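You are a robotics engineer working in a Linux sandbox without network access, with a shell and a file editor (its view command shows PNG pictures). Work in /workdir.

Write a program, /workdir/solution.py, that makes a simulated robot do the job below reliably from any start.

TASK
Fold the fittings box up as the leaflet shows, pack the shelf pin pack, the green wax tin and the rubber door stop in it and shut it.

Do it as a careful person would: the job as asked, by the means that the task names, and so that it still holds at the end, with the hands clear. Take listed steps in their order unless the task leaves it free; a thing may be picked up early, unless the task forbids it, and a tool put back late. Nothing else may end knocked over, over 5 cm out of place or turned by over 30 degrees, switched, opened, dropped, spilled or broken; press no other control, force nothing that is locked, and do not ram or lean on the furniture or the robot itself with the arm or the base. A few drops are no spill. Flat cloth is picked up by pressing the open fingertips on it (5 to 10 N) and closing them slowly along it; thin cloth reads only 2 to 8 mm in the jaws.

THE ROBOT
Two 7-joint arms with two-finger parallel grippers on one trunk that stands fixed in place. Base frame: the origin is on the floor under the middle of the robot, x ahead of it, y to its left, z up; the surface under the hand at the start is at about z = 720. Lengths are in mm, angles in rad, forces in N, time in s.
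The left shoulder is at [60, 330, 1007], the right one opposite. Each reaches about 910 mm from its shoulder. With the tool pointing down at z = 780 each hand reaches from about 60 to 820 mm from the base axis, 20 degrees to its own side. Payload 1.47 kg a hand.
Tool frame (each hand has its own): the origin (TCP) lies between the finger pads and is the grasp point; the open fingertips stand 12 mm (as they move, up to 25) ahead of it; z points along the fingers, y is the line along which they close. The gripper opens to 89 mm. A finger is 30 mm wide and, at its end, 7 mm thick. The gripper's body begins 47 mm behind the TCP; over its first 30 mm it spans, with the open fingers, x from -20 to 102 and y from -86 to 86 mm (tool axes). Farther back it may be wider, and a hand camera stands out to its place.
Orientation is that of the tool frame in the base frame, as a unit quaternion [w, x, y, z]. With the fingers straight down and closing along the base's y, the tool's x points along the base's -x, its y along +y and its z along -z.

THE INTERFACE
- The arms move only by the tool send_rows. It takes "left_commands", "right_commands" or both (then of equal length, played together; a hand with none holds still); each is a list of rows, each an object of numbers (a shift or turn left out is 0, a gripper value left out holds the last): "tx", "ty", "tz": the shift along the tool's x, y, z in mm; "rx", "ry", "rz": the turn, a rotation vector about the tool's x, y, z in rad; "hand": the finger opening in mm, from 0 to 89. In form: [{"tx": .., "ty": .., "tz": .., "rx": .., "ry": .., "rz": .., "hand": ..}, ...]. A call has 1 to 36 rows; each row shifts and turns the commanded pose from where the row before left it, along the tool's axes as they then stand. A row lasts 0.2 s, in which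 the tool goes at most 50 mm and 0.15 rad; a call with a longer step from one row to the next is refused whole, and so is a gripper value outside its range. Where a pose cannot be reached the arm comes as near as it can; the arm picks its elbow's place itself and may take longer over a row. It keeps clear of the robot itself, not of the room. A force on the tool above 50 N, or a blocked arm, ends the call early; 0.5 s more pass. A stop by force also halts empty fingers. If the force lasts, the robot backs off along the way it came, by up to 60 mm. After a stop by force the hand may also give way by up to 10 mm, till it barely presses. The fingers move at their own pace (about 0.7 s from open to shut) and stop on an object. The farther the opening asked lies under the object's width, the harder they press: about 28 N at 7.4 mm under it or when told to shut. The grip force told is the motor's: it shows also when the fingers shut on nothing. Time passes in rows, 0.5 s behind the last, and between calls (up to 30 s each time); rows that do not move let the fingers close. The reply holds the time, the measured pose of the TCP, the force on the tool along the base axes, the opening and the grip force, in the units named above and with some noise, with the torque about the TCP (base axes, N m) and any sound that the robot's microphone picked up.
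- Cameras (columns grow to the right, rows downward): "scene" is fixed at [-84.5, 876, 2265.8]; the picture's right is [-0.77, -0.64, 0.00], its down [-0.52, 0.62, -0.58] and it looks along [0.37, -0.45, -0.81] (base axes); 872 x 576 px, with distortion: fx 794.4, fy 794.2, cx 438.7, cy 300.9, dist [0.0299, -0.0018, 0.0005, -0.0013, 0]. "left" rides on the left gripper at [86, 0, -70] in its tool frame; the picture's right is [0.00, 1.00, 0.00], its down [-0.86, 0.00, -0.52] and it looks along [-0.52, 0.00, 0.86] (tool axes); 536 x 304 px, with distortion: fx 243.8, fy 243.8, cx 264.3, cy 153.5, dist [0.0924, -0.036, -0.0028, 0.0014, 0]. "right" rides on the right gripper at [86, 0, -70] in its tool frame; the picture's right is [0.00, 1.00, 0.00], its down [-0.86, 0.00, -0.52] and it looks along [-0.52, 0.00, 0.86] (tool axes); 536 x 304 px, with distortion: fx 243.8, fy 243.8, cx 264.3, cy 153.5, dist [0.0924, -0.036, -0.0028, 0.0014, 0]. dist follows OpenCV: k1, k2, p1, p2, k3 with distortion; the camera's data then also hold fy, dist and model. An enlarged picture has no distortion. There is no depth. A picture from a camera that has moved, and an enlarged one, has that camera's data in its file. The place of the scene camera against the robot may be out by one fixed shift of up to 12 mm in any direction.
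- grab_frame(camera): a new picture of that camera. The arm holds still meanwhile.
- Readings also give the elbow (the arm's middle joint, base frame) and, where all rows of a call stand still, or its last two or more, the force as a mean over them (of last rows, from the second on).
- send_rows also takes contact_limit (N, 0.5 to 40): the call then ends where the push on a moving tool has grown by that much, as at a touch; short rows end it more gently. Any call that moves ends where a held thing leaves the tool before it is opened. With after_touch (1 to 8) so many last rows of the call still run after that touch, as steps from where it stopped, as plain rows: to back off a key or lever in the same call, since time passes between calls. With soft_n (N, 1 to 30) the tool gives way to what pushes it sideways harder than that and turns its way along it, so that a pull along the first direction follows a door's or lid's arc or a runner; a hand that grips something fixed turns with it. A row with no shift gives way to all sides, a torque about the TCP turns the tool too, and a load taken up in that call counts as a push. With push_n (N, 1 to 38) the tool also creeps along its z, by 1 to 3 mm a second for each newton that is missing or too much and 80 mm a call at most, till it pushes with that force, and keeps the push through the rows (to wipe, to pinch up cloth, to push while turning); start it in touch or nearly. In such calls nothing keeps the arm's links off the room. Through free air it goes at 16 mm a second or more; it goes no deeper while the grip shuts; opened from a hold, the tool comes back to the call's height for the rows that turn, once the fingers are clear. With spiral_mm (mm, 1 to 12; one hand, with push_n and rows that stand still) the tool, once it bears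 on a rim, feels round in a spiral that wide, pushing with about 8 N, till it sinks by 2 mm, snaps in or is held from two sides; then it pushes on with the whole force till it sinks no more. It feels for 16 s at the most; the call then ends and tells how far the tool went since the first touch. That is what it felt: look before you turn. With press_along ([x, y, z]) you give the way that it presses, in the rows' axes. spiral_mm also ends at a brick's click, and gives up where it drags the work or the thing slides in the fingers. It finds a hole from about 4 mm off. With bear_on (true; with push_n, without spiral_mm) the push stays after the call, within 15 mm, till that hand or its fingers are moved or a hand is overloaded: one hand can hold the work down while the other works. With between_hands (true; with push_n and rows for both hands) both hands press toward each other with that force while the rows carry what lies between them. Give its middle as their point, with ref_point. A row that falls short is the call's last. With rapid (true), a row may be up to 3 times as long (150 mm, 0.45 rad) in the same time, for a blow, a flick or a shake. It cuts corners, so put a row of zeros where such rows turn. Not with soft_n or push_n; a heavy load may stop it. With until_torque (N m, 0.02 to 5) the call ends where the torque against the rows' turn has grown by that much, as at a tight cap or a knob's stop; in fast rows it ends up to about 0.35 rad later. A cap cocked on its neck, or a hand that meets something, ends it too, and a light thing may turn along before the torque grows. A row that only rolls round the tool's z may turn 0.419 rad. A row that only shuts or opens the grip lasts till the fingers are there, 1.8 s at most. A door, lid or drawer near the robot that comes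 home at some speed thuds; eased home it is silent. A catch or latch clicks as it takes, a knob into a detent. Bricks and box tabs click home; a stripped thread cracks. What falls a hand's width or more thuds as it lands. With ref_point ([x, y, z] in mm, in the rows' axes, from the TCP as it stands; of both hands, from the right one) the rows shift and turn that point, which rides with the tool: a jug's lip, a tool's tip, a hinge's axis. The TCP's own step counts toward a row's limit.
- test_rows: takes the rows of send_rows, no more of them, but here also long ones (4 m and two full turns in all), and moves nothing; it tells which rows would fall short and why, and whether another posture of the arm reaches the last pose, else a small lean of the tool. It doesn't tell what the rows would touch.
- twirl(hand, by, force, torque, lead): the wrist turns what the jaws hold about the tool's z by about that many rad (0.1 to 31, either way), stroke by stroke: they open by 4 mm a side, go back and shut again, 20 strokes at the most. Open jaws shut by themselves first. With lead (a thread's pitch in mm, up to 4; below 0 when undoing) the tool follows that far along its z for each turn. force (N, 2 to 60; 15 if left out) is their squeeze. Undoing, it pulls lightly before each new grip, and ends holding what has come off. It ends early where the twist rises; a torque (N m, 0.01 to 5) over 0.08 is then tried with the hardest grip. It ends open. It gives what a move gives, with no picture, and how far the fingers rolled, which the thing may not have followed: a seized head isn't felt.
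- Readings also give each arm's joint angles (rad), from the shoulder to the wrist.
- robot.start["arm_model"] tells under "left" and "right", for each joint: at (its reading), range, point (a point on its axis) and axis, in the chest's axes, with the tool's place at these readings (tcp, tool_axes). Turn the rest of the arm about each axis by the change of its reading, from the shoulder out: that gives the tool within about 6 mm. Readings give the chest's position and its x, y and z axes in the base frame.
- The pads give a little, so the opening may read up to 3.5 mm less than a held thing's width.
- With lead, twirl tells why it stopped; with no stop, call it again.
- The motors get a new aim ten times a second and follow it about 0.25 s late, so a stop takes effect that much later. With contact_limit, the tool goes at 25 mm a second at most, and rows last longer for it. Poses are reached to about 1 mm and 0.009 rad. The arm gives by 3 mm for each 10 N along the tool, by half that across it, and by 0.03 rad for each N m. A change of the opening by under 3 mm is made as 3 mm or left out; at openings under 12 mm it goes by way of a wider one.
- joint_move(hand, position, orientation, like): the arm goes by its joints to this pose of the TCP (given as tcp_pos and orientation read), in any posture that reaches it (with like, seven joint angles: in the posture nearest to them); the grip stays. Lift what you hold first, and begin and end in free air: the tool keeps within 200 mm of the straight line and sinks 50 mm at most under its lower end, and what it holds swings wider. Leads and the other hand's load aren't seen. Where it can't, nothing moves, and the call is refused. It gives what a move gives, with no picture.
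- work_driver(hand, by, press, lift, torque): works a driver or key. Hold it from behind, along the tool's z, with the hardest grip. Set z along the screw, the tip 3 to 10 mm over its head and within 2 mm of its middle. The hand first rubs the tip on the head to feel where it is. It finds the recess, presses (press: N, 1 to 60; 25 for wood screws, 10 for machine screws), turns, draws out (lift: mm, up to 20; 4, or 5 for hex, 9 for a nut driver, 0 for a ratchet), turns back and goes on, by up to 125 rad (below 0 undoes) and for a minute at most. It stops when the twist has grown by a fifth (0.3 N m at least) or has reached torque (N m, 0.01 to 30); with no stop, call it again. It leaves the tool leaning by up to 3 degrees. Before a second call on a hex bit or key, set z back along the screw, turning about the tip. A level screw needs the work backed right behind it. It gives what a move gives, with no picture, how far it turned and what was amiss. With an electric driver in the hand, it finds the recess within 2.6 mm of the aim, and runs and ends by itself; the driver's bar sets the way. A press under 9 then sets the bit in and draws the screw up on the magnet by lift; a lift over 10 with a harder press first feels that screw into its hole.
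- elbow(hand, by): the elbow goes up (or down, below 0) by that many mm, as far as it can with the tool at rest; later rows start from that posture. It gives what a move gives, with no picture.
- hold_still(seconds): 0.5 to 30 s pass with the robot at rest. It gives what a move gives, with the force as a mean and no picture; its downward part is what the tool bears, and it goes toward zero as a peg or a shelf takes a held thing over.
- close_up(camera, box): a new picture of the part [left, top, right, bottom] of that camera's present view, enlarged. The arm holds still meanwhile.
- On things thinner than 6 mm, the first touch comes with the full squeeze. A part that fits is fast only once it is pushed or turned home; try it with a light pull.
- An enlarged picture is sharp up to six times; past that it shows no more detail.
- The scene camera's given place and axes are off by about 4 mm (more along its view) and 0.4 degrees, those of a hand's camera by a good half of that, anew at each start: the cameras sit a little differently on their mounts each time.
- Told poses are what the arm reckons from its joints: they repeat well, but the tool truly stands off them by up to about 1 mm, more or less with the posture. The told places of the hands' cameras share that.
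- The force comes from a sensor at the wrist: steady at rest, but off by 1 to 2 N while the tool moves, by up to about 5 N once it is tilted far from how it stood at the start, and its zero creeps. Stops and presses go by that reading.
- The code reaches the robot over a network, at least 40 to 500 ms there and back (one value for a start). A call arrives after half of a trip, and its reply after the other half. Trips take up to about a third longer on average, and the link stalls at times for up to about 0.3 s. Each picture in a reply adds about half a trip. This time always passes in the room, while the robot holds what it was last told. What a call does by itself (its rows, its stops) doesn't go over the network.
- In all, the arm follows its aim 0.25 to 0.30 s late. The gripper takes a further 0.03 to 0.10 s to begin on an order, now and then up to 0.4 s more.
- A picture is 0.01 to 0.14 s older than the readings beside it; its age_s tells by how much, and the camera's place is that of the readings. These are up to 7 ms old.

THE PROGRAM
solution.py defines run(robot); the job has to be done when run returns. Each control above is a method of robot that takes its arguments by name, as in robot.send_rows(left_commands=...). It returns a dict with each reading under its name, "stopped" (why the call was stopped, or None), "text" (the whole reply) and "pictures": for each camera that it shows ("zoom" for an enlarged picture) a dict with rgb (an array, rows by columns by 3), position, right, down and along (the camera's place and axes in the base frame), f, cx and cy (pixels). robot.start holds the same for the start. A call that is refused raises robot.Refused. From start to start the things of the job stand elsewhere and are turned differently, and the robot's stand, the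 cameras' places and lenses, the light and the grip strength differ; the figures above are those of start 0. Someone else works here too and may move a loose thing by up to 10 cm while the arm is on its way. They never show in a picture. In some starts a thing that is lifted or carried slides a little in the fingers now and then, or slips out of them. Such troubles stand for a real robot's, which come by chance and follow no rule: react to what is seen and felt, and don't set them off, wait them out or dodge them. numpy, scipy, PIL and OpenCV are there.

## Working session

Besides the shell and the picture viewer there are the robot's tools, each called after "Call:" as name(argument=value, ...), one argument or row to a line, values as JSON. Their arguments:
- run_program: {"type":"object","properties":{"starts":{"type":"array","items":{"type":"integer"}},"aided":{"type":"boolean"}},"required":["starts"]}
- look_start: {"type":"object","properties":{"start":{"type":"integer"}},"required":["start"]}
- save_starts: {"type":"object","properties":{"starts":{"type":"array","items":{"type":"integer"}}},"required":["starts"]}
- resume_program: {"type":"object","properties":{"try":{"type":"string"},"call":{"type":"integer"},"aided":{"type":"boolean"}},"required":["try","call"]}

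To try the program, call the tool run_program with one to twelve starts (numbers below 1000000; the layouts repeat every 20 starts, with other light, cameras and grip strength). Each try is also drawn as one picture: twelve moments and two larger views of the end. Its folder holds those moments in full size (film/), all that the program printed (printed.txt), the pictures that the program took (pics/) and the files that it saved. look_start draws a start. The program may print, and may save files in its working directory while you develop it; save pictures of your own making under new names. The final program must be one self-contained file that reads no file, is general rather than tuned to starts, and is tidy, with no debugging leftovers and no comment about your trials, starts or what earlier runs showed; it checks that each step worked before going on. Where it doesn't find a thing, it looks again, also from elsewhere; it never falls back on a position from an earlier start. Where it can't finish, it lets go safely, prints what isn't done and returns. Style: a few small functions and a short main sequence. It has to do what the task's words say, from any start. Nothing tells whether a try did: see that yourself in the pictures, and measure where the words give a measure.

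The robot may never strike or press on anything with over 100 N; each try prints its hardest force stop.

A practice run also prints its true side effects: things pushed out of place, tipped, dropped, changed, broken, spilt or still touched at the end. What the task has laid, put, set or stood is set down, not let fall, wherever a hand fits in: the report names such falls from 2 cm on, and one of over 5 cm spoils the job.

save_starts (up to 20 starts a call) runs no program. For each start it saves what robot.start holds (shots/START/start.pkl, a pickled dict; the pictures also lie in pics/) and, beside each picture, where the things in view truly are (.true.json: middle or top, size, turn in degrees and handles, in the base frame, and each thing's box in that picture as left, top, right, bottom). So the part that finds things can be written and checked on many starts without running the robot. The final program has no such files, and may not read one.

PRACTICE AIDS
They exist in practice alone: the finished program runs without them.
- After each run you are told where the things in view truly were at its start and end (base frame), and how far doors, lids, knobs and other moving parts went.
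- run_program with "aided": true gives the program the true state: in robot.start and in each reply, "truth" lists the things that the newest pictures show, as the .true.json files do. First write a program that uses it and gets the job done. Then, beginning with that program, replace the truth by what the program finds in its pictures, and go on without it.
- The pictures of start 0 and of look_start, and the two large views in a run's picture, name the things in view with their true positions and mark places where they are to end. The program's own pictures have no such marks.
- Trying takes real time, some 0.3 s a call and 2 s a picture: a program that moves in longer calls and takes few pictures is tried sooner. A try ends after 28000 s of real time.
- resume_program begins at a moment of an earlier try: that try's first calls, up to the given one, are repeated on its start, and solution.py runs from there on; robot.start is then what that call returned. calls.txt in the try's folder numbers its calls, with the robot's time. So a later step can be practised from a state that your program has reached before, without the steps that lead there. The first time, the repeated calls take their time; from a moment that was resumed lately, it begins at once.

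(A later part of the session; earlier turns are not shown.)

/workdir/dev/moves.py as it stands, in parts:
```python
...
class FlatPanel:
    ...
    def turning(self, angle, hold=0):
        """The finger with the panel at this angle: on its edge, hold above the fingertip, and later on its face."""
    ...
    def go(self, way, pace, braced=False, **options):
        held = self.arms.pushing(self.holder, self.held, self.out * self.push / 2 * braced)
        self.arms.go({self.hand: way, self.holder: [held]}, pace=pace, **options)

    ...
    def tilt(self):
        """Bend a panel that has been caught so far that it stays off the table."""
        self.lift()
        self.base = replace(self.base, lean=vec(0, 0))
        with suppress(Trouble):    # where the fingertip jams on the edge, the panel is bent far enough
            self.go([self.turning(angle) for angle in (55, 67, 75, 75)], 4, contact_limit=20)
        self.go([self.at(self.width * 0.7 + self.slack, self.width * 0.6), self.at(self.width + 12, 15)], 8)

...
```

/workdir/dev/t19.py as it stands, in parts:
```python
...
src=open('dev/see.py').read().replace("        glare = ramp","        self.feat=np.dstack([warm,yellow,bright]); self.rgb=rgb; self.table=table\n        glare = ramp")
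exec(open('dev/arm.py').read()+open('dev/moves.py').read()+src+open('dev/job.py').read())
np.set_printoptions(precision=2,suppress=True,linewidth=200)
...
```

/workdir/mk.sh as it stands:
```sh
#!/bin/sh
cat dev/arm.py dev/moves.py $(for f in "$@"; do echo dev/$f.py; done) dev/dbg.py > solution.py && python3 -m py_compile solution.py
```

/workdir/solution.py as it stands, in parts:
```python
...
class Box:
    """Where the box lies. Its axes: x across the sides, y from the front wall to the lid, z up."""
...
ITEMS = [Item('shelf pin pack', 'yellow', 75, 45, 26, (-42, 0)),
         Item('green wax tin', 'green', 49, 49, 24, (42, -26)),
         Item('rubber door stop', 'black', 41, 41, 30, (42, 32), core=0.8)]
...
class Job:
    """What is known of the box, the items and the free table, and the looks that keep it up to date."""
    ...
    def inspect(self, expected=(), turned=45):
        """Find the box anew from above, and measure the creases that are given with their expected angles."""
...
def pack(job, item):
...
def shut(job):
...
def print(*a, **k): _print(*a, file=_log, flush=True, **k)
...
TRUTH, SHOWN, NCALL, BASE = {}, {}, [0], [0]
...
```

```bash
cd /workdir; cat dev/arm.py; cat dev/dbg.py
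```

```text
"""Fold the fittings box as its leaflet shows, pack the three items in it and shut it.

One hand holds the card down while the other bends a crease. After each step a hand camera looks at the box and a
model of the blank is fitted to the picture, which tells where the box now lies and whether the step came off.
Lengths are in mm, angles in degrees and forces in N. Read from the bottom up: run(), the job's steps, seeing,
the hands' moves, the arms.
"""
import re
from contextlib import suppress
from dataclasses import dataclass, replace
from functools import partial

import cv2
import numpy as np
from scipy.spatial.transform import Rotation

TABLE = 720.0
X, Y, Z = np.eye(3)
HANDS = ('left', 'right')
JOINT_STIFFNESS = np.array([1500., 1500., 1000., 1000., 1000., 800., 800.])   # N m / rad
TOOL_GIVE = np.diag([0.15, 0.15, 0.3])                                        # mm / N
ELBOW_OUT = [-0.7, 0.85, 0.9, 1.8, -0.7, 0.9]                                 # rad
SHOULDER = {'left': (60, 330, 1007), 'right': (60, -330, 1007)}
PAD_WIDTH, PAD_THICK, PAD_FACE = 31.0, 7.0, 5.5
CARD = 3.0                                                                    # its thickness


class Trouble(Exception):
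    """A step did not come off."""


def vec(*a):
    return np.array(a, float)


def unit(v):
    return np.asarray(v, float) / np.linalg.norm(v)


def turn(axis, degrees):
    return Rotation.from_rotvec(unit(axis) * np.radians(degrees)).as_matrix()


def sincos(degrees):
    return np.sin(np.radians(degrees)), np.cos(np.radians(degrees))


def wrap(degrees, middle=0.0):
    return (degrees - middle + 180.0) % 360.0 - 180.0 + middle


# ---- The arms ----

def wrist_range(hand, heading):
    """The same heading, in the range through which this wrist can roll."""
    return wrap(heading, 32.0 if hand == 'right' else -32.0)


def finger_reach(gap):
    """How far the fingertips stand ahead of the TCP at this opening."""
    return np.sqrt(55.0 ** 2 - (gap / 2 - 9) ** 2) - 30.0


def tool_axes(heading, lean):
    """Fingers down, camera side toward heading, top leaning by lean (degrees toward x and y)."""
    upright = turn(Z, heading) @ np.diag([1., -1., -1.])
    return Rotation.from_rotvec(np.radians([-lean[1], lean[0], 0])).as_matrix() @ upright


@dataclass
class Pose:
    tip: np.ndarray      # the point midway between the fingertips
    heading: float
    lean: np.ndarray
    gap: float

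    @property
    def axes(self):
        return tool_axes(self.heading, self.lean)

    @property
    def tcp(self):
        return self.tip - self.axes[:, 2] * finger_reach(self.gap)

    def shifted(self, by):
        return replace(self, tip=self.tip + by)

    def raised(self, z):
        return self.shifted(Z * (z - self.tip[2]))

    def toward(self, other, t):
        return Pose(*(a + (b - a) * t for a, b in zip(vars(self).values(), vars(other).values())))


class Arms:
    """Both arms, moved along ways of poses."""

    def __init__(self, robot):
        self.robot, self.last = robot, robot.start
        self.carrying, self.clicks = False, 0
        self.model = robot.start['arm_model']
        self.aim, self.zero = {}, {hand: np.zeros(3) for hand in HANDS}
        for hand in HANDS:
            self.resync(hand)

    def call(self, control, **arguments):
        try:
            reply = getattr(self.robot, control)(**arguments)
        except self.robot.Refused as refusal:
            raise Trouble(f'{control} was refused: {refusal}')
        self.clicks += ''.join(re.findall('heard:.*', reply['text'])).count('click')
        if 'left_tcp_pos' in reply:
            self.last = reply
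        return reply

    def measured(self, hand):
        w, x, y, z = self.last[hand + '_orientation']
        axes = Rotation.from_quat([x, y, z, w]).as_matrix()
        up, gap = -axes[:, 2], self.last[hand + '_opening']
        lean = up[:2] / max(np.hypot(*up[:2]), 1e-9) * np.degrees(np.arccos(min(up[2], 1.0)))
        ahead = tool_axes(0, lean).T @ axes[:, 0]
        heading = wrist_range(hand, np.degrees(np.arctan2(-ahead[1], ahead[0])))
        return Pose(self.last[hand + '_tcp_pos'] + axes[:, 2] * finger_reach(gap), heading, lean, gap)

    def force(self, hand):
        return self.last[hand + '_wrist_force'] - self.zero[hand]

    def tare(self, hand, pose):
        """Come to rest at a pose in free air and take the force and the pose read there as true."""
        self.go({hand: [pose] * 3}, pace=10)
        self.zero[hand] = np.array(self.last[hand + '_wrist_force'])
        self.resync(hand)

    def resync(self, hand):
        """Take the pose where the hand stands as its aim."""
        now = self.measured(hand)
        gap = self.aim[hand].gap if hand in self.aim else now.gap
        self.aim[hand] = replace(now, gap=gap).shifted(now.axes[:, 2] * (finger_reach(gap) - finger_reach(now.gap)))

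    def kinematics(self, hand, joints):
        """The TCP, the tool's axes and the 6 x 7 Jacobian at these joint angles."""
        model = self.model[hand]
        moved, shift, points, axes = np.eye(3), np.zeros(3), [], []
        for angle, at, point, axis in zip(joints, model['at'], model['point'], model['axis']):
            points.append(moved @ point + shift)
            axes.append(moved @ axis)
            step = turn(axes[-1], np.degrees(angle - at))
            moved, shift = step @ moved, step @ (shift - points[-1]) + points[-1]
        tcp = moved @ model['tcp'] + shift
        jacobian = np.c_[np.cross(axes, tcp - np.array(points)), axes].T
        return tcp + self.last['chest position'], moved @ np.transpose(model['tool_axes']), jacobian

    def posture(self, hand, pose):
        """Joint angles for a pose, with the elbow out to the side, away from where the shoulder locks."""
        roll = np.radians(30 + (pose.heading if hand == 'left' else -pose.heading))
        joints, scale = vec(*ELBOW_OUT, roll), vec(300, 300, 300, 1, 1, 1)
        for _ in range(40):
            tcp, axes, jacobian = self.kinematics(hand, joints)
            miss = np.r_[pose.tcp - tcp, Rotation.from_matrix(pose.axes @ axes.T).as_rotvec()] / scale
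            miss *= min(1, 0.2 / (np.linalg.norm(miss) + 1e-9))
            joints += np.linalg.pinv(jacobian / scale[:, None], 1e-3) @ miss
        return joints

    def give(self, hand):
        """The tool's shift for each newton that acts on it (3 x 3), in the present posture."""
        levers = self.kinematics(hand, self.last[hand + '_joint angles'])[2][:3]
        tool = self.aim[hand].axes
        return levers / JOINT_STIFFNESS @ levers.T / 1000 + tool @ TOOL_GIVE @ tool.T

    def pushing(self, hand, pose, force):
        """The pose to ask for so that the tool stands at pose while it pushes with force."""
        return pose.shifted(self.give(hand) @ force)

    def steps(self, hand, way, pace, spin):
        here, out = self.aim[hand], []
        for there in way:
            angle = Rotation.from_matrix(here.axes.T @ there.axes).magnitude()
            angle = max(angle, np.radians(abs(there.heading - here.heading)))
            n = int(max(np.linalg.norm(there.tcp - here.tcp) / pace, angle / spin, 0)) + 1
            out += [here.toward(there, (i + 1) / n) for i in range(n)]
            here = there
        return out

    def row(self, here, there):
        shift = here.axes.T @ (there.tcp - here.tcp)
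        spin = Rotation.from_matrix(here.axes.T @ there.axes).as_rotvec()
        return dict(zip(('tx', 'ty', 'tz', 'rx', 'ry', 'rz', 'hand'),
                        map(float, (*shift, *spin, np.clip(there.gap, 0, 89)))))

    def move(self, ways, pace=35.0, spin=0.125, **options):
        """Take each named hand through its poses. Returns why it was stopped, or None."""
        plans = {hand: self.steps(hand, way, pace, spin) for hand, way in ways.items()}
        while any(plans.values()):
            count = min(36, max(map(len, plans.values())))
            parts = {hand: (plan + [plan[-1] if plan else self.aim[hand]] * count)[:count]
                     for hand, plan in plans.items()}
            rows = {hand + '_commands': [self.row(*pair) for pair in zip([self.aim[hand]] + part, part)]
                    for hand, part in parts.items()}
            stopped = self.call('send_rows', **rows, **options)['stopped']
            if stopped and 'left the tool' in stopped and not self.carrying:
                count = int(re.search(r'row (\d+)', stopped).group(1))
                self.recover({hand: part[count - 1] for hand, part in parts.items()})
            elif stopped:
                for hand in HANDS:
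                    self.resync(hand)
                return stopped
            else:
                for hand, part in parts.items():
                    self.aim[hand] = part[-1]
                    self.check_reached(hand)
            plans = {hand: plan[count:] for hand, plan in plans.items()}
        return None

    def go(self, ways, **options):
        """A move that nothing should stop."""
        stopped = self.move(ways, **options)
        if stopped:
            raise Trouble(stopped)

    def settle(self, hand, pose):
        """Go to a pose in free air by the joints, with the elbow out to the side, if there is such a way."""
        x, y, z, w = Rotation.from_matrix(pose.axes).as_quat()
        with suppress(Trouble):
            self.call('joint_move', hand=hand, position=pose.tcp.tolist(), orientation=[w, x, y, z],
                      like=self.posture(hand, pose).tolist())
            self.resync(hand)

    def recover(self, poses):
        """Card that slides off a finger stops the call and slackens both hands: take up the aims again."""
        self.aim.update(poses)
        aims = dict(self.aim)
        for hand in HANDS:
            self.resync(hand)
        for hand in sorted(HANDS, key=lambda hand: hand in poses):
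            self.move({hand: [aims[hand]]}, pace=6)

    def check_reached(self, hand):
        """Falling short does no harm high above the work, but it does near it."""
        is_at, aim = self.measured(hand), self.aim[hand]
        miss = is_at.tcp - aim.tcp - self.give(hand) @ self.force(hand)
        if np.linalg.norm(miss) > 12 or Rotation.from_matrix(is_at.axes.T @ aim.axes).magnitude() > 0.1:
            self.resync(hand)
            if aim.tip[2] < TABLE + 105:
                raise Trouble(f'the {hand} hand cannot reach {aim.tip.round()}')


# ---------------- development only ----------------
import sys, json, pickle
_log = open('log.txt', 'w')
_print = print
def print(*a, **k): _print(*a, file=_log, flush=True, **k)
np.set_printoptions(precision=1, suppress=True, linewidth=220)
MODEL = {'left': {'at': [0.68801, -0.26267, -0.24958, 2.12476, -0.0672, 1.27252, -2.67507], 'range': [[-3.05433, 3.05433], [-2.02458, 2.05949], [-3.05433, 3.05433], [-0.05236, 3.15905], [-3.05433, 3.05433], [-1.65806, 3.10669], [-3.05433, 3.05433]], 'point': [[60.0, 330.0, 0.0], [60.0, 330.0, 0.0], [1.2, 378.3, 282.9], [47.4, 357.1, 296.2], [362.5, 204.4, 269.4], [362.5, 204.4, 269.4], [430.3, 170.2, 172.4]], 'axis': [[0.0, 0.0, -1.0], [0.635, 0.7725, 0.0], [0.2006, -0.1649, -0.9657], [0.431, 0.9001, -0.0641], [-0.8537, 0.4298, 0.294], [0.4497, 0.8932, 0.0001], [0.0001, -0.0001, 1.0]], 'slides': [False, False, False, False, False, False, False], 'tcp': [430.3, 170.2, 22.6], 'tool_axes': [[-1.0, -0.0001, 0.0001], [-0.0001, 1.0, 0.0001], [-0.0001, 0.0001, -1.0]]}, 'right': {'at': [1.47533, -0.43825, -0.86446, 2.01638, -0.33179, 1.42558, -2.43386], 'range': [[-3.05433, 3.05433], [-2.02458, 2.05949], [-3.05433, 3.05433], [-0.05236, 3.15905], [-3.05433, 3.05433], [-1.65806, 3.10669], [-3.05433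, 3.05433]], 'point': [[60.0, -330.0, 0.0], [60.0, -330.0, 0.0], [48.1, -453.8, 265.3], [90.8, -426.9, 279.8], [372.5, -218.5, 303.7], [372.5, -218.5, 303.7], [430.4, -168.9, 207.0]], 'axis': [[0.0, 0.0, 1.0], [-0.9954, 0.0954, 0.0], [-0.0405, -0.4224, 0.9055], [-0.5804, 0.7476, 0.3228], [0.7513, 0.6445, -0.1418], [-0.651, 0.759, 0.0003], [0.0021, 0.0022, -1.0]], 'slides': [False, False, False, False, False, False, False], 'tcp': [430.7, -168.5, 57.2], 'tool_axes': [[-1.0, -0.0012, -0.0021], [-0.0012, 1.0, 0.0022], [0.0021, 0.0022, -1.0]]}}
TRUTH, SHOWN, NCALL, BASE = {}, {}, [0], [0]
def _note(r):
    for t in r.get('truth') or []: TRUTH[t['name']] = t
def tbox():
    t = TRUTH['fittings box']
    return Box(*t['centre'][:2], t['yaw'])
def ang(n): return TRUTH['fittings box ' + n]['now']
def angles():
    out = []
    for k, t in sorted(TRUTH.items()):
        if 'now' in t and 'fittings' in k and abs(t['now'] - SHOWN.get(k, 0)) > 0.7:
            SHOWN[k] = t['now']
            out.append(f"{k[13:].replace('right ', 'R').replace('left ', 'L').replace(' ', '_')}={t['now']:.0f}")
    for k in ('fittings box', 'shelf pin pack', 'green wax tin', 'rubber door stop'):
        if k in TRUTH:
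            t = TRUTH[k]; v = (*map(int, t['centre']), int(t['yaw'] % 360), t['tilt'])
            if k not in SHOWN or max(abs(p - q) for p, q in zip(v, SHOWN[k])) > 1:
                SHOWN[k] = v; out.append(f"{k.split()[-1]}={v}".replace(' ', ''))
    return ' '.join(out)
_init, _call = Arms.__init__, Arms.call
def init(self, robot):
    robot.start.setdefault('arm_model', MODEL)
    _note(robot.start); _init(self, robot)
def call(self, control, **kw):
    r = _call(self, control, **kw); _note(r); NCALL[0] += 1
    f, names = sys._getframe(1), []
    while f and f.f_code.co_name != 'run':
        if 'self' not in f.f_locals and f.f_code.co_name not in ('attempt', '<lambda>', '<listcomp>', '<dictcomp>'): names.append(f'{f.f_code.co_name}:{f.f_lineno}')
        f = f.f_back
    s = f"[{NCALL[0] + BASE[0]}] {'<'.join(names[:2])} "
    if control in ('grab_frame', 'close_up'):
        json.dump(TRUTH, open(f'truth_{NCALL[0] + BASE[0]:03d}.json', 'w')); s += control
    else:
        box = tbox() if 'fittings box' in TRUTH else Box(540, -170, 180)
        for h in HANDS:
            if h + '_commands' in kw or kw.get('hand') == h or np.linalg.norm(self.force(h)) > 3:
                m = self.measured(h); F = box.axes.T @ self.force(h); p = box.local(m.tip)
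                s += f"{h[0].upper()}({p[0]:.0f},{p[1]:.0f},{p[2]:.1f}) F({F[0]:.0f},{F[1]:.0f},{F[2]:.0f}) " + (f"w{m.gap:.1f} " if m.gap > 0.5 else '')
    print(s, angles(), ('STOP ' + r['stopped'][:110]) if r.get('stopped') else '')
    for l in r['text'].split('\n'):
        if re.search('sound|click|thud|heard|crack|short', l) and 'truth' not in l: print('   >>', l[:200])
    return r
Arms.__init__, Arms.call = init, call
def resume_sync(a):
    for h in HANDS:
        if np.linalg.norm(a.force(h)) > 4: a.aim[h] = a.pushing(h, a.aim[h], -a.force(h))
if 'fit_box' in globals():
    _fit, _spot, _match = fit_box, spot_item, match
    def tname(n): return 'fittings box ' + n.replace('near', 'right').replace('far', 'left').replace('wing', 'lid wing').replace('flap', 'lid flap')
    def fit_box(view, box, folds, loose=()):
        box, f = _fit(view, box, folds, loose); s = LAST[0][0]
        t = TRUTH.get('fittings box')
        print(f"   fit {s:.2f}", (f"err {(box.origin[:2] - t['centre'][:2])} {wrap(box.yaw - t['yaw']):.1f}" if t else f'{box.origin[:2]} {box.yaw:.1f}'),
              ' '.join(f"{n.replace(' ', '_')}:{f[n]:.0f}/{TRUTH.get(tname(n), {}).get('now', -999):.0f}" for n in loose))
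        return box, f
    LAST = [None]
    def match(*a, **k):
        LAST[0] = _match(*a, **k); return LAST[0]
    def spot_item(view, item, *a):
        r = _spot(view, item, *a); s = r[0]; x, y = r[1].origin[:2]; yaw = r[1].yaw; t = TRUTH.get(item.name)
        print(f"   spot {item.name.split()[-1]} {s:.2f}", (f"err {vec(x, y) - t['centre'][:2]}" + (f" {wrap(2 * (yaw - t['yaw'])) / 2:.0f}" if item.length > item.width else '')) if t else (x, y, yaw)) if s > 0.4 else None
        return r
```

```bash
cd /workdir; python3 - <<'E'
p='dev/moves.py'
s=open(p).read()
s=s.replace("""        with suppress(Trouble):    # where the fingertip jams on the edge, the panel is bent far enough
            self.go([self.turning(angle) for angle in (55, 67, 75, 75)], 4, contact_limit=20)
""","""        self.go([self.turning(angle) for angle in (55, 67, 75, 75)], 4, contact_limit=30)
""")
open(p,'w').write(s)
E
diff dev/moves.py dev/moves_095.py; ls runs | tail -20; sed -n 490,535p runs/095_start635/calls.txt | cut -c1-200; cat runs/095_start635/printed.txt
```

```text
118c118
<     def go(self, way, pace, braced=False, **options):
---
>     def go(self, way, pace, braced=False):
120c120
<         self.arms.go({self.hand: way, self.holder: [held]}, pace=pace, **options)
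---
>         self.arms.go({self.hand: way, self.holder: [held]}, pace=pace)
152c152
<         self.go([self.turning(angle) for angle in (55, 67, 75, 75)], 4, contact_limit=30)
---
>         self.go([self.turning(angle) for angle in (55, 67, 75, 75)], 4)
092_start315
093_start278
094_start278
095_start403
095_start424
095_start448
095_start470
095_start493
095_start514
095_start536
095_start557
095_start578
095_start582
095_start607
095_start635
096_start635
097_start635
098_start635
099_start635
100_start635
490 1131.0 s joint_move
491 1131.9 s send_rows
492 1132.2 s grab_frame
493 1134.1 s joint_move
494 1135.0 s send_rows
495 1135.3 s grab_frame
496 1137.6 s joint_move
497 1138.6 s send_rows
498 1138.9 s grab_frame
499 1140.9 s send_rows
500 1143.8 s send_rows
501 1145.7 s send_rows
502 1147.5 s send_rows
503 1149.6 s send_rows
504 1151.2 s send_rows
505 1153.6 s joint_move
506 1154.6 s send_rows
507 1157.0 s joint_move
508 1157.9 s send_rows
509 1158.2 s grab_frame
510 1161.0 s joint_move
511 1162.1 s send_rows
512 1164.2 s joint_move
513 1166.5 s send_rows
514 1166.7 s grab_frame
515 1168.8 s joint_move
516 1170.2 s send_rows
517 1170.5 s grab_frame
518 1172.5 s joint_move
519 1173.4 s send_rows
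520 1173.7 s grab_frame
521 1176.1 s joint_move
522 1177.1 s send_rows
523 1177.3 s grab_frame
524 1179.3 s joint_move
525 1180.3 s send_rows
526 1180.5 s grab_frame
527 1182.6 s joint_move
528 1183.6 s send_rows
529 1183.8 s grab_frame
530 1186.7 s joint_move
531 1187.6 s send_rows
532 1187.9 s grab_frame
533 1189.5 s joint_move
534 1190.5 s send_rows
535 1190.7 s grab_frame
Trying to roll the front wall: stopped in row 7 (left hand): the force on the tool passed its limit at 50 N (the readings are from after the stop); the commanded pose is now the measured one
Trying to pack the shelf pin pack: stopped in row 12 (left hand): the held thing left the tool; the commanded pose is now the measured one
Trying to pack the rubber door stop: stopped in row 5 (left hand): the held thing left the tool; the commanded pose is now the measured one
Trying to pack the rubber door stop: the rubber door stop is nowhere to be seen
Trying to pack the rubber door stop: the rubber door stop is nowhere to be seen
Trying to pack the rubber door stop: the rubber door stop is nowhere to be seen
Trying to pack the rubber door stop: the rubber door stop is nowhere to be seen
The box is folded, packed and shut.
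```

```bash
cd /workdir; cat dev/see.py
```

```text
# ---- Seeing ----

def mirrored(outline):
    return [(-x, y) for x, y in outline[1::-1] + outline[:1:-1]]


def strip(half, start, end, half_at_end=None):
    way, far = np.sign(end - start), half_at_end or half
    return [(-way * half, start), (way * half, start), (way * far, end), (-way * far, end)]


# The flat blank: each panel's parent and its outline, anticlockwise, beginning with the crease between the two.
PANELS = {'base': (None, strip(101.5, -76.5, 76.5)),
          'front wall': ('base', strip(101.5, -76.5, -121.5)),
          'wall top': ('front wall', strip(101.5, -121.5, -128.3)),
          'inner wall': ('wall top', strip(96, -128.3, -171.5)),
          'back wall': ('base', strip(101.5, 76.5, 121.2)),
          'lid': ('back wall', strip(98, 121.2, 265)),
          'flap': ('lid', strip(94, 265, 301, 80))}
for SIDE, SHAPE in (('near', list), ('far', mirrored)):
    PANELS.update({
        f'{SIDE} side': ('base', SHAPE([(101.5, 73.5), (101.5, -73.5), (147, -73.5), (147, 73.5)])),
        f'{SIDE} front ear': (f'{SIDE} side',
                              SHAPE([(145, -73.5), (104, -73.5), (104, -131), (135, -131), (145, -110)])),
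        f'{SIDE} back ear': (f'{SIDE} side',
                             SHAPE([(103, 73.5), (145, 73.5), (145, 105), (135, 124.5), (103, 124.5)])),
        f'{SIDE} wing': ('lid', SHAPE([(97, 257), (97, 128), (109, 133), (119, 143), (135, 167), (135, 243)]))})


def panel_corners(folds):
    """The corners of every panel in the box's axes, with the creases bent by these angles."""
    frames, corners = {None: (np.eye(3), np.zeros(3))}, []
    for name, (parent, outline) in PANELS.items():
        flat = np.c_[outline, np.full(len(outline), CARD / 2)]
        bend, (axes, shift) = turn(flat[1] - flat[0], folds.get(name, 0)), frames[parent]
        frames[name] = axes, shift = axes @ bend, shift + axes @ (flat[0] - bend @ flat[0])
        corners.append(np.r_[flat - Z * CARD / 2, flat + Z * CARD / 2] @ axes.T + shift)
    return corners


def draw(shape, bodies):
    """A mask of convex bodies, given by their corners in pixels."""
    mask = np.zeros(shape[:2], np.uint8)
    for corners in bodies:
        cv2.fillConvexPoly(mask, cv2.convexHull(np.int32(np.round(corners * 16))), 1, shift=4)
    return mask


def disc(radius):
    return cv2.getStructuringElement(cv2.MORPH_ELLIPSE, (2 * int(radius) + 1,) * 2)


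def ramp(value, no, yes):
    return np.clip((value - no) / (yes - no), 0, 1)


CELL = 2.0
GRID = np.stack(np.meshgrid(np.arange(300, 900, CELL), np.arange(-650, 520, CELL)), -1)    # a plan of the table


def cells(points):
    return (np.asarray(points)[..., :2] - GRID[0, 0]) / CELL


class View:
    """A hand camera's picture, and for each sort of thing a layer that tells where it shows (0 to 1)."""

    def __init__(self, picture):
        self.position, self.axes = vec(*picture['position']), np.array([picture[k] for k in ('right', 'down', 'along')])
        lens = np.array([[picture['f'], 0, picture['cx']], [0, picture['fy'], picture['cy']], [0, 0, 1]])
        self.lens = np.diag([2, 2, 1]) @ lens
        size = 2 * picture['rgb'].shape[1], 2 * picture['rgb'].shape[0]
        maps = cv2.initUndistortRectifyMap(lens, vec(*picture['dist']), None, self.lens, size, cv2.CV_32F)
        rgb = cv2.GaussianBlur(cv2.remap(np.float32(picture['rgb']), *maps, cv2.INTER_LINEAR), (0, 0), 1.2) + 2
        warm, lit = np.log(rgb[..., 0] / rgb[..., 2]), rgb.min(2) > 60
        table = np.median(rgb[lit & (warm < np.percentile(warm[lit], 20) + 0.1)], 0)
        red, green, blue = np.moveaxis(np.log(rgb / table), 2, 0)
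        warm, yellow, bright = red - blue, green - 0.6 * red - 0.4 * blue, (red + green + blue) / 3
        _, blobs = cv2.connectedComponents(np.uint8((rgb / table).max(2) < 0.45))
        fingers = np.isin(blobs, blobs[-1][blobs[-1] > 0]) | (rgb.max(2) < 2.5)
        self.seen = np.float32(1 - cv2.dilate(np.uint8(fingers), disc(4)))
        glare = ramp(bright, 0.2, 0.3) * ramp(warm, 0.5, 0.4)
        self.layers = {
            'card': np.maximum(ramp(warm, 0.1, 0.45), glare / 2),
            'table': ramp(abs(warm), 0.25, 0.15) * ramp(abs(yellow), 0.12, 0.08) * ramp(abs(bright + 0.1), 0.45, 0.35),
            'yellow': np.maximum(ramp(yellow, 0.03, 0.09) * ramp(warm, 0.1, 0.25) * ramp(bright, -0.9, -0.5),
                                 glare / 2),
            'green': ramp(yellow, 0.08, 0.18) * ramp(warm, 0.3, 0.15),
            'black': ramp(bright, -0.35, -0.65) * ramp(abs(warm - 0.15), 0.5, 0.3) * ramp(yellow, 0.2, 0.1)}

    def pixels(self, points):
        rays = (points - self.position) @ self.axes.T @ self.lens.T
        return rays[..., :2] / np.maximum(rays[..., 2:], 1)

    def evidence(self, layer):
        """1 where the layer shows, -1 where it does not, 0 where the view is blocked."""
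        return np.float32((2 * self.layers[layer] - 1) * self.seen)

    def plan(self, layer, height=0.0):
        """The evidence laid out on the grid, for things at that height."""
        pixels = self.pixels(np.dstack([GRID, np.full(GRID.shape[:2], TABLE + height)]))
        return cv2.remap(self.evidence(layer), np.float32(np.clip(pixels, -9, 9999)), None, cv2.INTER_LINEAR)


def match(plan, bodies, yaws):
    """How well (up to 1) a shape stands out from its surroundings on a plan, and where, as a Box."""
    reach = int(max(np.linalg.norm(body[:, :2], axis=1).max() for body in bodies) / CELL) + 12
    found = []
    for yaw in yaws:
        inside = draw((2 * reach + 1,) * 2, [(body @ turn(Z, yaw).T)[:, :2] / CELL + reach for body in bodies])
        around = cv2.dilate(inside, disc(10)) - cv2.dilate(inside, disc(2))
        kernel = np.float32(inside / inside.sum() - around / around.sum()) / 2
        scores = cv2.filter2D(plan, -1, kernel, borderType=cv2.BORDER_CONSTANT)
        _, score, _, (column, row) = cv2.minMaxLoc(cv2.GaussianBlur(scores, (0, 0), 2))
        found.append((score, *GRID[row, column], yaw))
    score, *place = max(found)
    return score, Box(*place)


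def fit_box(view, box, folds, loose=()):
    """Fit the box's silhouette to a view. Returns the box, and its creases with the loose ones as measured."""
    evidence = view.evidence('card')

    def overlap(state):
        box = Box(state['x'], state['y'], state['yaw'], state['z'])
        mask = draw(evidence.shape, [view.pixels(box.world(corners)) for corners in panel_corners(state)])
        unlikely = 5 * (state['z'] - TABLE) ** 2 + sum(abs(state[name] - folds[name]) for name in loose)
        return cv2.mean(evidence, mask)[0] * cv2.countNonZero(mask) - unlikely

    def climb(state, scales, steps):
        best = overlap(state)
        for step in steps:
            before = None
            while best != before:
                before = best
                for name, scale in scales.items():
                    for tried in ({**state, name: state[name] + way * scale * step} for way in (1, -1)):
                        if (score := overlap(tried)) > best:
                            best, state = score, tried
        return state

    place = {'x': 1, 'y': 1, 'yaw': 0.3, 'z': 2}
    state = climb({**folds, 'x': box.origin[0], 'y': box.origin[1], 'yaw': box.yaw, 'z': TABLE}, place, (6, 2))
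    for _ in range(2):
        for name in loose:
            angles = range(-80 if name.endswith(' ear') else 0, 131, 10)
            state = max([state] + [{**state, name: angle} for angle in angles], key=overlap)
        state = climb(state, {**place, **dict.fromkeys(loose, 2)}, (2, 1, 0.4))
    return Box(state['x'], state['y'], state['yaw']), {name: state[name] for name in folds}
```

```bash
cd /workdir; cat > dev/e.py <<'E'

def run(robot):
    job = Job(robot); BASE[0] = 509
    job.edge = 422
    job.box = job.goal = job.lid_place = Box(588, -20, 180)
    job.folds.update({n: 90 for n in job.folds if re.search('side|ear$|front|top|inner|wing', n)})
    job.folds['flap'] = 55
    job.inspect()
    pack(job, ITEMS[2])
    shut(job)
    print('done')
E
./mk.sh see job e; grep -n "def run" solution.py
```

```text
1213:def run(robot):
1227:def run(robot):
```

Call:
resume_program(
  try="095_start635",
  call=509,
  aided=true,
)

```text
start 635: the program crashed; ended at 1501 s after 255 calls; force stops 1, the hardest at 50 N; side effects: fb pins was dropped, not set down; fb stop was dropped, not set down; shelf pin pack was let fall 32 cm into its place; picture: runs/101_start635/film.png
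truly, at the start (base frame, mm): fittings box middle [592.0, -46.0, 722.0], turned -167.0 degrees; shelf pin pack middle [488.0, 175.0, 733.0], turned 3.0 degrees; fittings box inside top [593.0, -48.0, 723.0], turned -167.0 degrees; green wax tin middle [695.0, 179.0, 732.0], turned -108.0 degrees; rubber door stop middle [739.0, 300.0, 735.0], turned 87.0 degrees; fittings box right side middle [471.0, -75.0, 722.0], turned to -0.0 degrees (shut 90.0, open 0.0); fittings box right back ear middle [494.0, -171.0, 722.0], turned to 0.0 degrees (shut 90.0, open 0.0); fittings box right front ear middle [448.0, 24.0, 722.0], turned to -0.0 degrees (shut 90.0, open 0.0); watch cushion middle [483.0, 420.0, 737.0], turned -90.0 degrees; fittings box right lid wing middle [526.0, -263.0, 721.0], turned to 0.0 degrees (shut 90.0, open 0.0); watch cushion middle [563.0, 420.0, 737.0], turned -90.0 degrees; fittings box back wall middle [615.0, -143.0, 722.0], turned to -0.1 degrees (shut 90.0, open 0.0); fittings box inner wall middle [558.0, 100.0, 722.0], turned to 0.0 degrees (shut 90.0, open 0.0); fittings box front wall middle [569.0, 50.0, 722.0], turned to -0.0 degrees (shut 90.0, open 0.0); fittings box wall top middle [563.0, 76.0, 722.0], turned to 0.0 degrees (shut 90.0, open 0.0); fittings box lid middle [637.0, -234.0, 721.0], turned to 0.1 degrees (shut 90.0, open 0.0)
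truly, at the end (base frame, mm): fittings box middle [588.0, -24.0, 721.0], turned -179.0 degrees; shelf pin pack middle [513.0, 94.0, 733.0], turned 24.0 degrees; fittings box inside top [588.0, -26.0, 723.0], turned -179.0 degrees; green wax tin middle [545.0, 9.0, 735.0], turned -110.0 degrees; rubber door stop middle [485.0, -127.0, 738.0], turned 87.0 degrees; fittings box lid flap middle [591.0, -299.0, 736.0], turned to 54.3 degrees (shut 90.0, open 0.0); fittings box right lid wing middle [494.0, -221.0, 739.0], turned to 93.4 degrees (shut 90.0, open 0.0); fittings box wall top middle [587.0, 49.0, 767.0], turned to 89.1 degrees (shut 90.0, open 0.0); fittings box lid middle [590.0, -217.0, 721.0], turned to 0.0 degrees (shut 90.0, open 0.0); fittings box inner wall middle [587.0, 46.0, 745.0], turned to 90.0 degrees (shut 90.0, open 0.0); fittings box front wall middle [587.0, 53.0, 744.0], turned to 89.4 degrees (shut 90.0, open 0.0); fittings box right side middle [487.0, -25.0, 744.0], turned to 90.6 degrees (shut 90.0, open 0.0); fittings box right back ear middle [513.0, -98.0, 744.0], turned to 89.1 degrees (shut 90.0, open 0.0); fittings box left side middle [689.0, -23.0, 744.0], turned to 90.7 degrees (shut 90.0, open 0.0); fittings box left lid wing middle [686.0, -219.0, 739.0], turned to 93.8 degrees (shut 90.0, open 0.0); fittings box left back ear middle [665.0, -97.0, 744.0], turned to 89.2 degrees (shut 90.0, open 0.0)
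truly, parts that move: fittings box right side turns from 90 (shut) to 0 (open) degrees: -0 at the start, -0 to 90.8 on the way, 90.6 at the end; fittings box right back ear turns from 90 (shut) to 0 (open) degrees: 0 at the start, 0 to 89.1 on the way, 89.1 at the end; fittings box right front ear turns from 90 (shut) to 0 (open) degrees: -0 at the start, -0 to 96.9 on the way, 89.6 at the end; fittings box right lid wing turns from 90 (shut) to 0 (open) degrees: 0 at the start, 0 to 93.4 on the way, 93.4 at the end; fittings box back wall turns from 90 (shut) to 0 (open) degrees: -0.1 at the start, -0.3 to 0 on the way, -0 at the end; fittings box inner wall turns from 90 (shut) to 0 (open) degrees: 0 at the start, 0 to 111 on the way, 90 at the end; fittings box front wall turns from 90 (shut) to 0 (open) degrees: -0 at the start, -0 to 90.8 on the way, 89.4 at the end; fittings box wall top turns from 90 (shut) to 0 (open) degrees: 0 at the start, -0.2 to 90.8 on the way, 89.1 at the end
Traceback (most recent call last):
  File "solution.py", line 1234, in run
    pack(job, ITEMS[2])
    ~~~~^^^^^^^^^^^^^^^
  File "solution.py", line 1179, in pack
    job.work(f'pack the {item.name}', action, done, tries=6)
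    ~~~~~~~~^^^^^^^^^^^^^^^^^^^^^^^^^^^^^^^^^^^^^^^^^^^^^^^^
  File "solution.py", line 1020, in work
    raise Trouble(f'could not {what}')
<run_path>.Trouble: could not pack the rubber door stop
```

```bash
cd /workdir; cut -c1-220 runs/101_start635/log.txt | grep -v "joint_move\|travel:" | head -150
```

```text
[512] picture:825<look:832 grab_frame  
   fit 0.65 err [-2.  2.] -1.0 
   >> heard: thud
[517] picture:825<look:832 grab_frame stop=(486,-127,738,87,164) 
   spot stop 0.55 err [ 52. 193.]
[520] picture:825<look:832 grab_frame  
   spot stop 0.55 err [ 57. 195.]
[523] picture:825<look:832 grab_frame  
   spot stop 0.47 err [ 57. 193.]
[526] picture:825<look:832 grab_frame  
   spot stop 0.47 err [ 63. 197.]
[529] picture:825<look:832 grab_frame  
   spot stop 0.51 err [ 55. 195.]
[532] picture:825<look:832 grab_frame  
[535] picture:825<pick_up:894 grab_frame  
   spot stop 0.41 err [ 61. 191.]
Trying to pack the rubber door stop: the rubber door stop is not where it was
[536] release:309<let_go:849 L(44,-92,149.5) F(-0,-1,1) w88.8   
[537] release:309<let_go:849 R(143,393,207.0) F(-0,0,0) w88.8   
[542] picture:825<look:832 grab_frame  
   fit 0.65 err [-2.   1.6] -0.7 
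[547] picture:825<look:832 grab_frame  
   spot stop 0.56 err [ 53. 193.]
[550] picture:825<look:832 grab_frame  
   spot stop 0.55 err [ 57. 195.]
[553] picture:825<look:832 grab_frame  
   spot stop 0.48 err [ 55. 193.]
[556] picture:825<look:832 grab_frame  
   spot stop 0.56 err [ 53. 193.]
[559] picture:825<look:832 grab_frame  
   spot stop 0.56 err [ 59. 195.]
[562] picture:825<look:832 grab_frame  
   spot stop 0.48 err [ 55. 193.]
[565] picture:825<look:832 grab_frame  
   spot stop 0.46 err [ 61. 197.]
[568] picture:825<look:832 grab_frame  
   spot stop 0.51 err [ 55. 195.]
[571] picture:825<look:832 grab_frame  
[574] picture:825<pick_up:894 grab_frame  
   spot stop 0.55 err [ 59. 193.]
[575] pick_up:902<action:1168 L(43,-91,60.5) F(-1,-1,1) w52.8   
[576] pick_up:903<action:1168 L(43,-90,31.2) F(0,-1,2) w53.2   STOP stopped in row 9 (left hand): the force on the tool changed by as much as was asked; the commanded pose now li
Trying to pack the rubber door stop: stopped in row 9 (left hand): the force on the tool changed by as much as was asked; the commanded pose now lies on the row's line, as far along as the tool got
[577] release:309<let_go:849 L(42,-91,149.5) F(-0,-1,0) w52.8   
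[578] release:309<let_go:849 R(146,394,207.2) F(-0,0,-0) w88.8   
[583] picture:825<look:832 grab_frame  
   fit 0.65 err [-2.4  1.4] -0.7 
[588] picture:825<look:832 grab_frame  
   spot stop 0.56 err [ 55. 193.]
[591] picture:825<look:832 grab_frame  
   spot stop 0.55 err [ 57. 195.]
[594] picture:825<look:832 grab_frame  
   spot stop 0.48 err [ 57. 193.]
[597] picture:825<look:832 grab_frame  
   spot stop 0.58 err [ 55. 193.]
[600] picture:825<look:832 grab_frame  
   spot stop 0.56 err [ 59. 195.]
[603] picture:825<look:832 grab_frame  
   spot stop 0.49 err [ 57. 193.]
[606] picture:825<look:832 grab_frame  
   spot stop 0.46 err [ 63. 197.]
[609] picture:825<look:832 grab_frame  
   spot stop 0.50 err [ 57. 195.]
[612] picture:825<look:832 grab_frame  
[615] picture:825<pick_up:894 grab_frame  
Trying to pack the rubber door stop: the rubber door stop is not where it was
[616] release:309<let_go:849 L(46,-91,150.6) F(-1,-1,0) w88.8   
[617] release:309<let_go:849 R(145,394,208.0) F(-0,-0,0) w88.8   
[622] picture:825<look:832 grab_frame  
   fit 0.66 err [-2.   1.6] -0.7 
[627] picture:825<look:832 grab_frame  
   spot stop 0.56 err [ 53. 193.]
[630] picture:825<look:832 grab_frame  
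   spot stop 0.56 err [ 59. 195.]
[633] picture:825<look:832 grab_frame  
   spot stop 0.48 err [ 57. 193.]
[636] picture:825<look:832 grab_frame  
   spot stop 0.57 err [ 55. 193.]
[639] picture:825<look:832 grab_frame  
   spot stop 0.56 err [ 59. 195.]
[642] picture:825<look:832 grab_frame  
   spot stop 0.48 err [ 57. 193.]
[645] picture:825<look:832 grab_frame  
   spot stop 0.46 err [ 61. 197.]
[648] picture:825<look:832 grab_frame  
   spot stop 0.50 err [ 55. 195.]
[651] picture:825<look:832 grab_frame  
[654] picture:825<pick_up:894 grab_frame  
   spot stop 0.42 err [-13. 187.]
[657] picture:825<pick_up:894 grab_frame  
   spot stop 0.48 err [-17. 123.]
[660] picture:825<pick_up:894 grab_frame  
   spot stop 0.44 err [-111.   51.]
[663] picture:825<pick_up:894 grab_frame  
   spot stop 0.45 err [-175.   21.]
[664] pick_up:902<action:1168 L(279,78,60.8) F(-1,-1,0) w62.8   
[665] pick_up:903<action:1168 L(280,78,12.8) F(-1,-1,0) w62.8   
[666] pick_up:904<action:1168 L(279,78,12.9) F(-1,-1,0) w34.8   
Trying to pack the rubber door stop: the fingers missed the rubber door stop
[667] release:309<let_go:849 L(279,78,151.6) F(-1,-1,0) w34.8   
[668] release:309<let_go:849 R(145,393,207.1) F(-0,0,-0) w88.8   
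[673] picture:825<look:832 grab_frame  
   fit 0.65 err [-2.   1.4] -0.4 
[678] picture:825<look:832 grab_frame  
   spot stop 0.56 err [ 53. 193.]
[681] picture:825<look:832 grab_frame  
   spot stop 0.56 err [ 59. 195.]
[684] picture:825<look:832 grab_frame  
   spot stop 0.48 err [ 57. 193.]
[687] picture:825<look:832 grab_frame  
   spot stop 0.57 err [ 55. 193.]
[690] picture:825<look:832 grab_frame  
   spot stop 0.55 err [ 57. 195.]
[693] picture:825<look:832 grab_frame  
   spot stop 0.46 err [ 55. 193.]
[696] picture:825<look:832 grab_frame  
   spot stop 0.48 err [ 61. 197.]
[699] picture:825<look:832 grab_frame  
   spot stop 0.51 err [ 55. 195.]
[702] picture:825<look:832 grab_frame  
[705] picture:825<pick_up:894 grab_frame  
Trying to pack the rubber door stop: the rubber door stop is not where it was
[706] release:309<let_go:849 L(47,-91,149.4) F(-0,-2,0) w88.4   
[707] release:309<let_go:849 R(144,394,209.2) F(-0,0,-0) w88.8   
[712] picture:825<look:832 grab_frame  
   fit 0.65 err [-2.4  2. ] -0.7 
[717] picture:825<look:832 grab_frame  
   spot stop 0.57 err [ 55. 193.]
[720] picture:825<look:832 grab_frame  
   spot stop 0.55 err [ 59. 195.]
[723] picture:825<look:832 grab_frame  
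   spot stop 0.48 err [ 57. 193.]
[726] picture:825<look:832 grab_frame  
   spot stop 0.57 err [ 53. 193.]
[729] picture:825<look:832 grab_frame  
   spot stop 0.56 err [ 59. 195.]
[732] picture:825<look:832 grab_frame  
   spot stop 0.49 err [ 57. 193.]
[735] picture:825<look:832 grab_frame  
   spot stop 0.46 err [ 61. 197.]
[738] picture:825<look:832 grab_frame  
   spot stop 0.51 err [ 55. 195.]
[741] picture:825<look:832 grab_frame  
[744] picture:825<pick_up:894 grab_frame  
   spot stop 0.54 err [ 57. 191.]
[745] pick_up:902<action:1168 L(45,-89,59.6) F(-0,-1,0) w53.2   
[746] pick_up:903<action:1168 L(44,-87,31.3) F(-0,-1,0) w53.2   STOP stopped in row 8 (left hand): the force on the tool changed by as much as was asked; the commanded pose now li
Trying to pack the rubber door stop: stopped in row 8 (left hand): the force on the tool changed by as much as was asked; the commanded pose now lies on the row's line, as far along as the tool got
[747] release:309<let_go:849 L(45,-88,149.7) F(-0,-1,-0) w53.2   
[748] release:309<let_go:849 R(145,393,208.0) F(-0,0,-0) w88.8   
```

View /workdir/runs/101_start635/film.png

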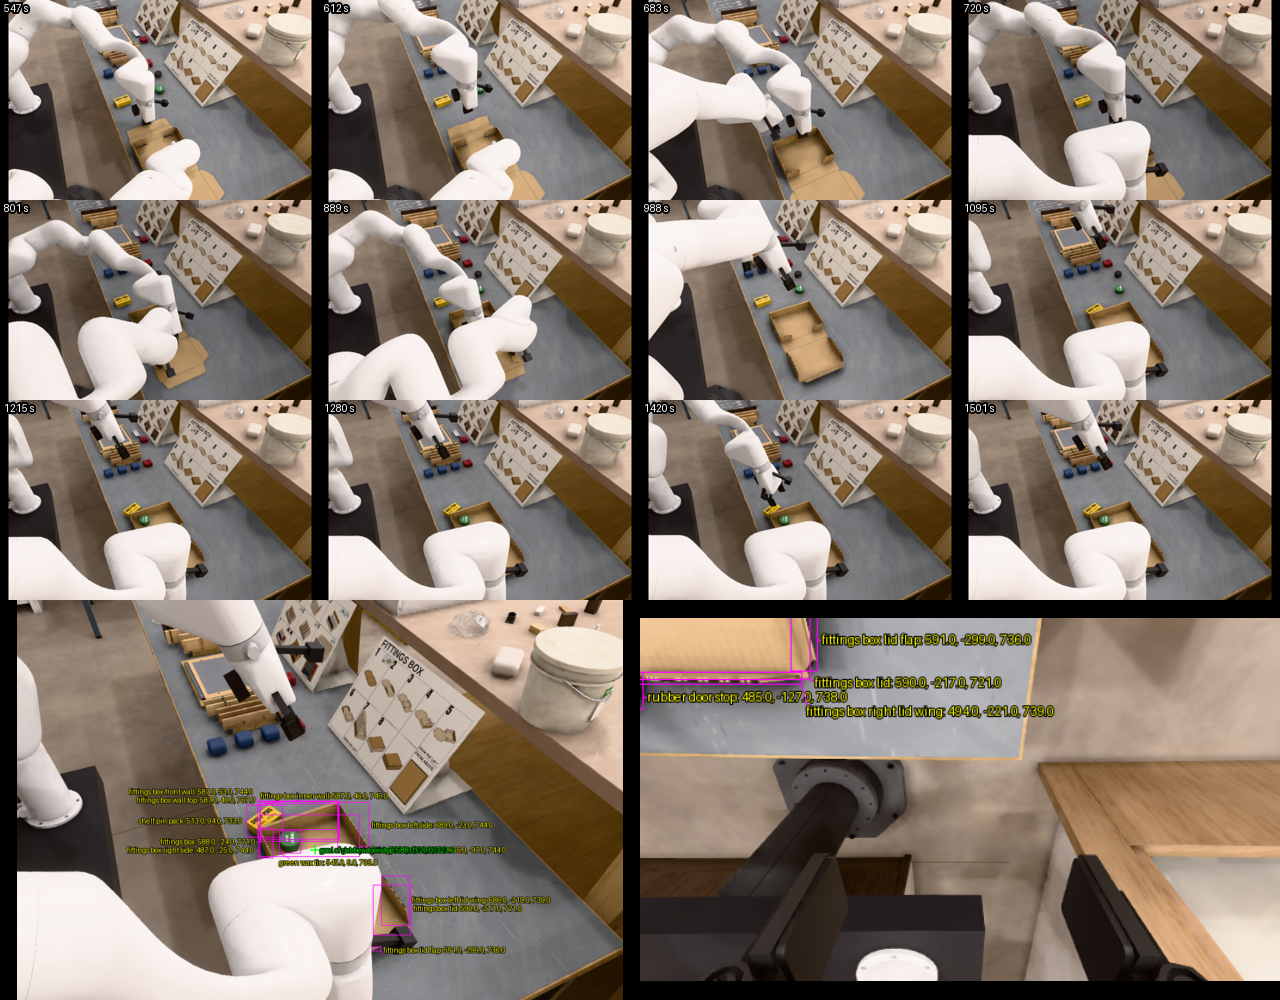

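```bash
cd /workdir; ls runs/101_start635/pics | grep png | sed -n 1,200p | tr '\n' ' ' | cut -c1-1500; cat dev/contact.py
```

```text
570_right.png 573_right.png 578_left.png 581_left.png 584_left.png 587_left.png 590_left.png 593_left.png 596_left.png 603_right.png 609_left.png 612_left.png 615_left.png 618_left.png 621_left.png 624_left.png 627_left.png 630_left.png 633_left.png 636_left.png 645_right.png 650_left.png 653_left.png 656_left.png 660_left.png 663_left.png 666_left.png 669_left.png 672_left.png 675_left.png 678_left.png 685_right.png 690_left.png 693_left.png 696_left.png 699_left.png 702_left.png 705_left.png 708_left.png 711_left.png 715_left.png 718_left.png 721_left.png 724_left.png 727_left.png 737_right.png 742_left.png 745_left.png 748_left.png 751_left.png 754_left.png 757_left.png 760_left.png 763_left.png 766_left.png 770_left.png 777_right.png 782_left.png 785_left.png 788_left.png 791_left.png 794_left.png 797_left.png 800_left.png 803_left.png 806_left.png 809_left.png 818_right.png 823_left.png 827_left.png 830_left.png 
import sys,glob
from PIL import Image, ImageDraw
run=sys.argv[1]; fs=sys.argv[2:]
ps=[glob.glob(f'runs/{run}/pics/{int(f):03d}_*.png')[0] for f in fs]
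ims=[Image.open(p).convert('RGB') for p in ps]
W,H=ims[0].size
s=Image.new('RGB',(W*3,H*((len(ims)+2)//3)))
for i,(im,p) in enumerate(zip(ims,ps)):
    ImageDraw.Draw(im).text((4,4),p.split('/')[-1],fill=(255,0,0)); s.paste(im,((i%3)*W,(i//3)*H))
s.save('view/sheet.png')
```

```bash
cd /workdir; python3 dev/contact.py 101_start635 573 578 593 603 596 584
```

```text
(no output)
```

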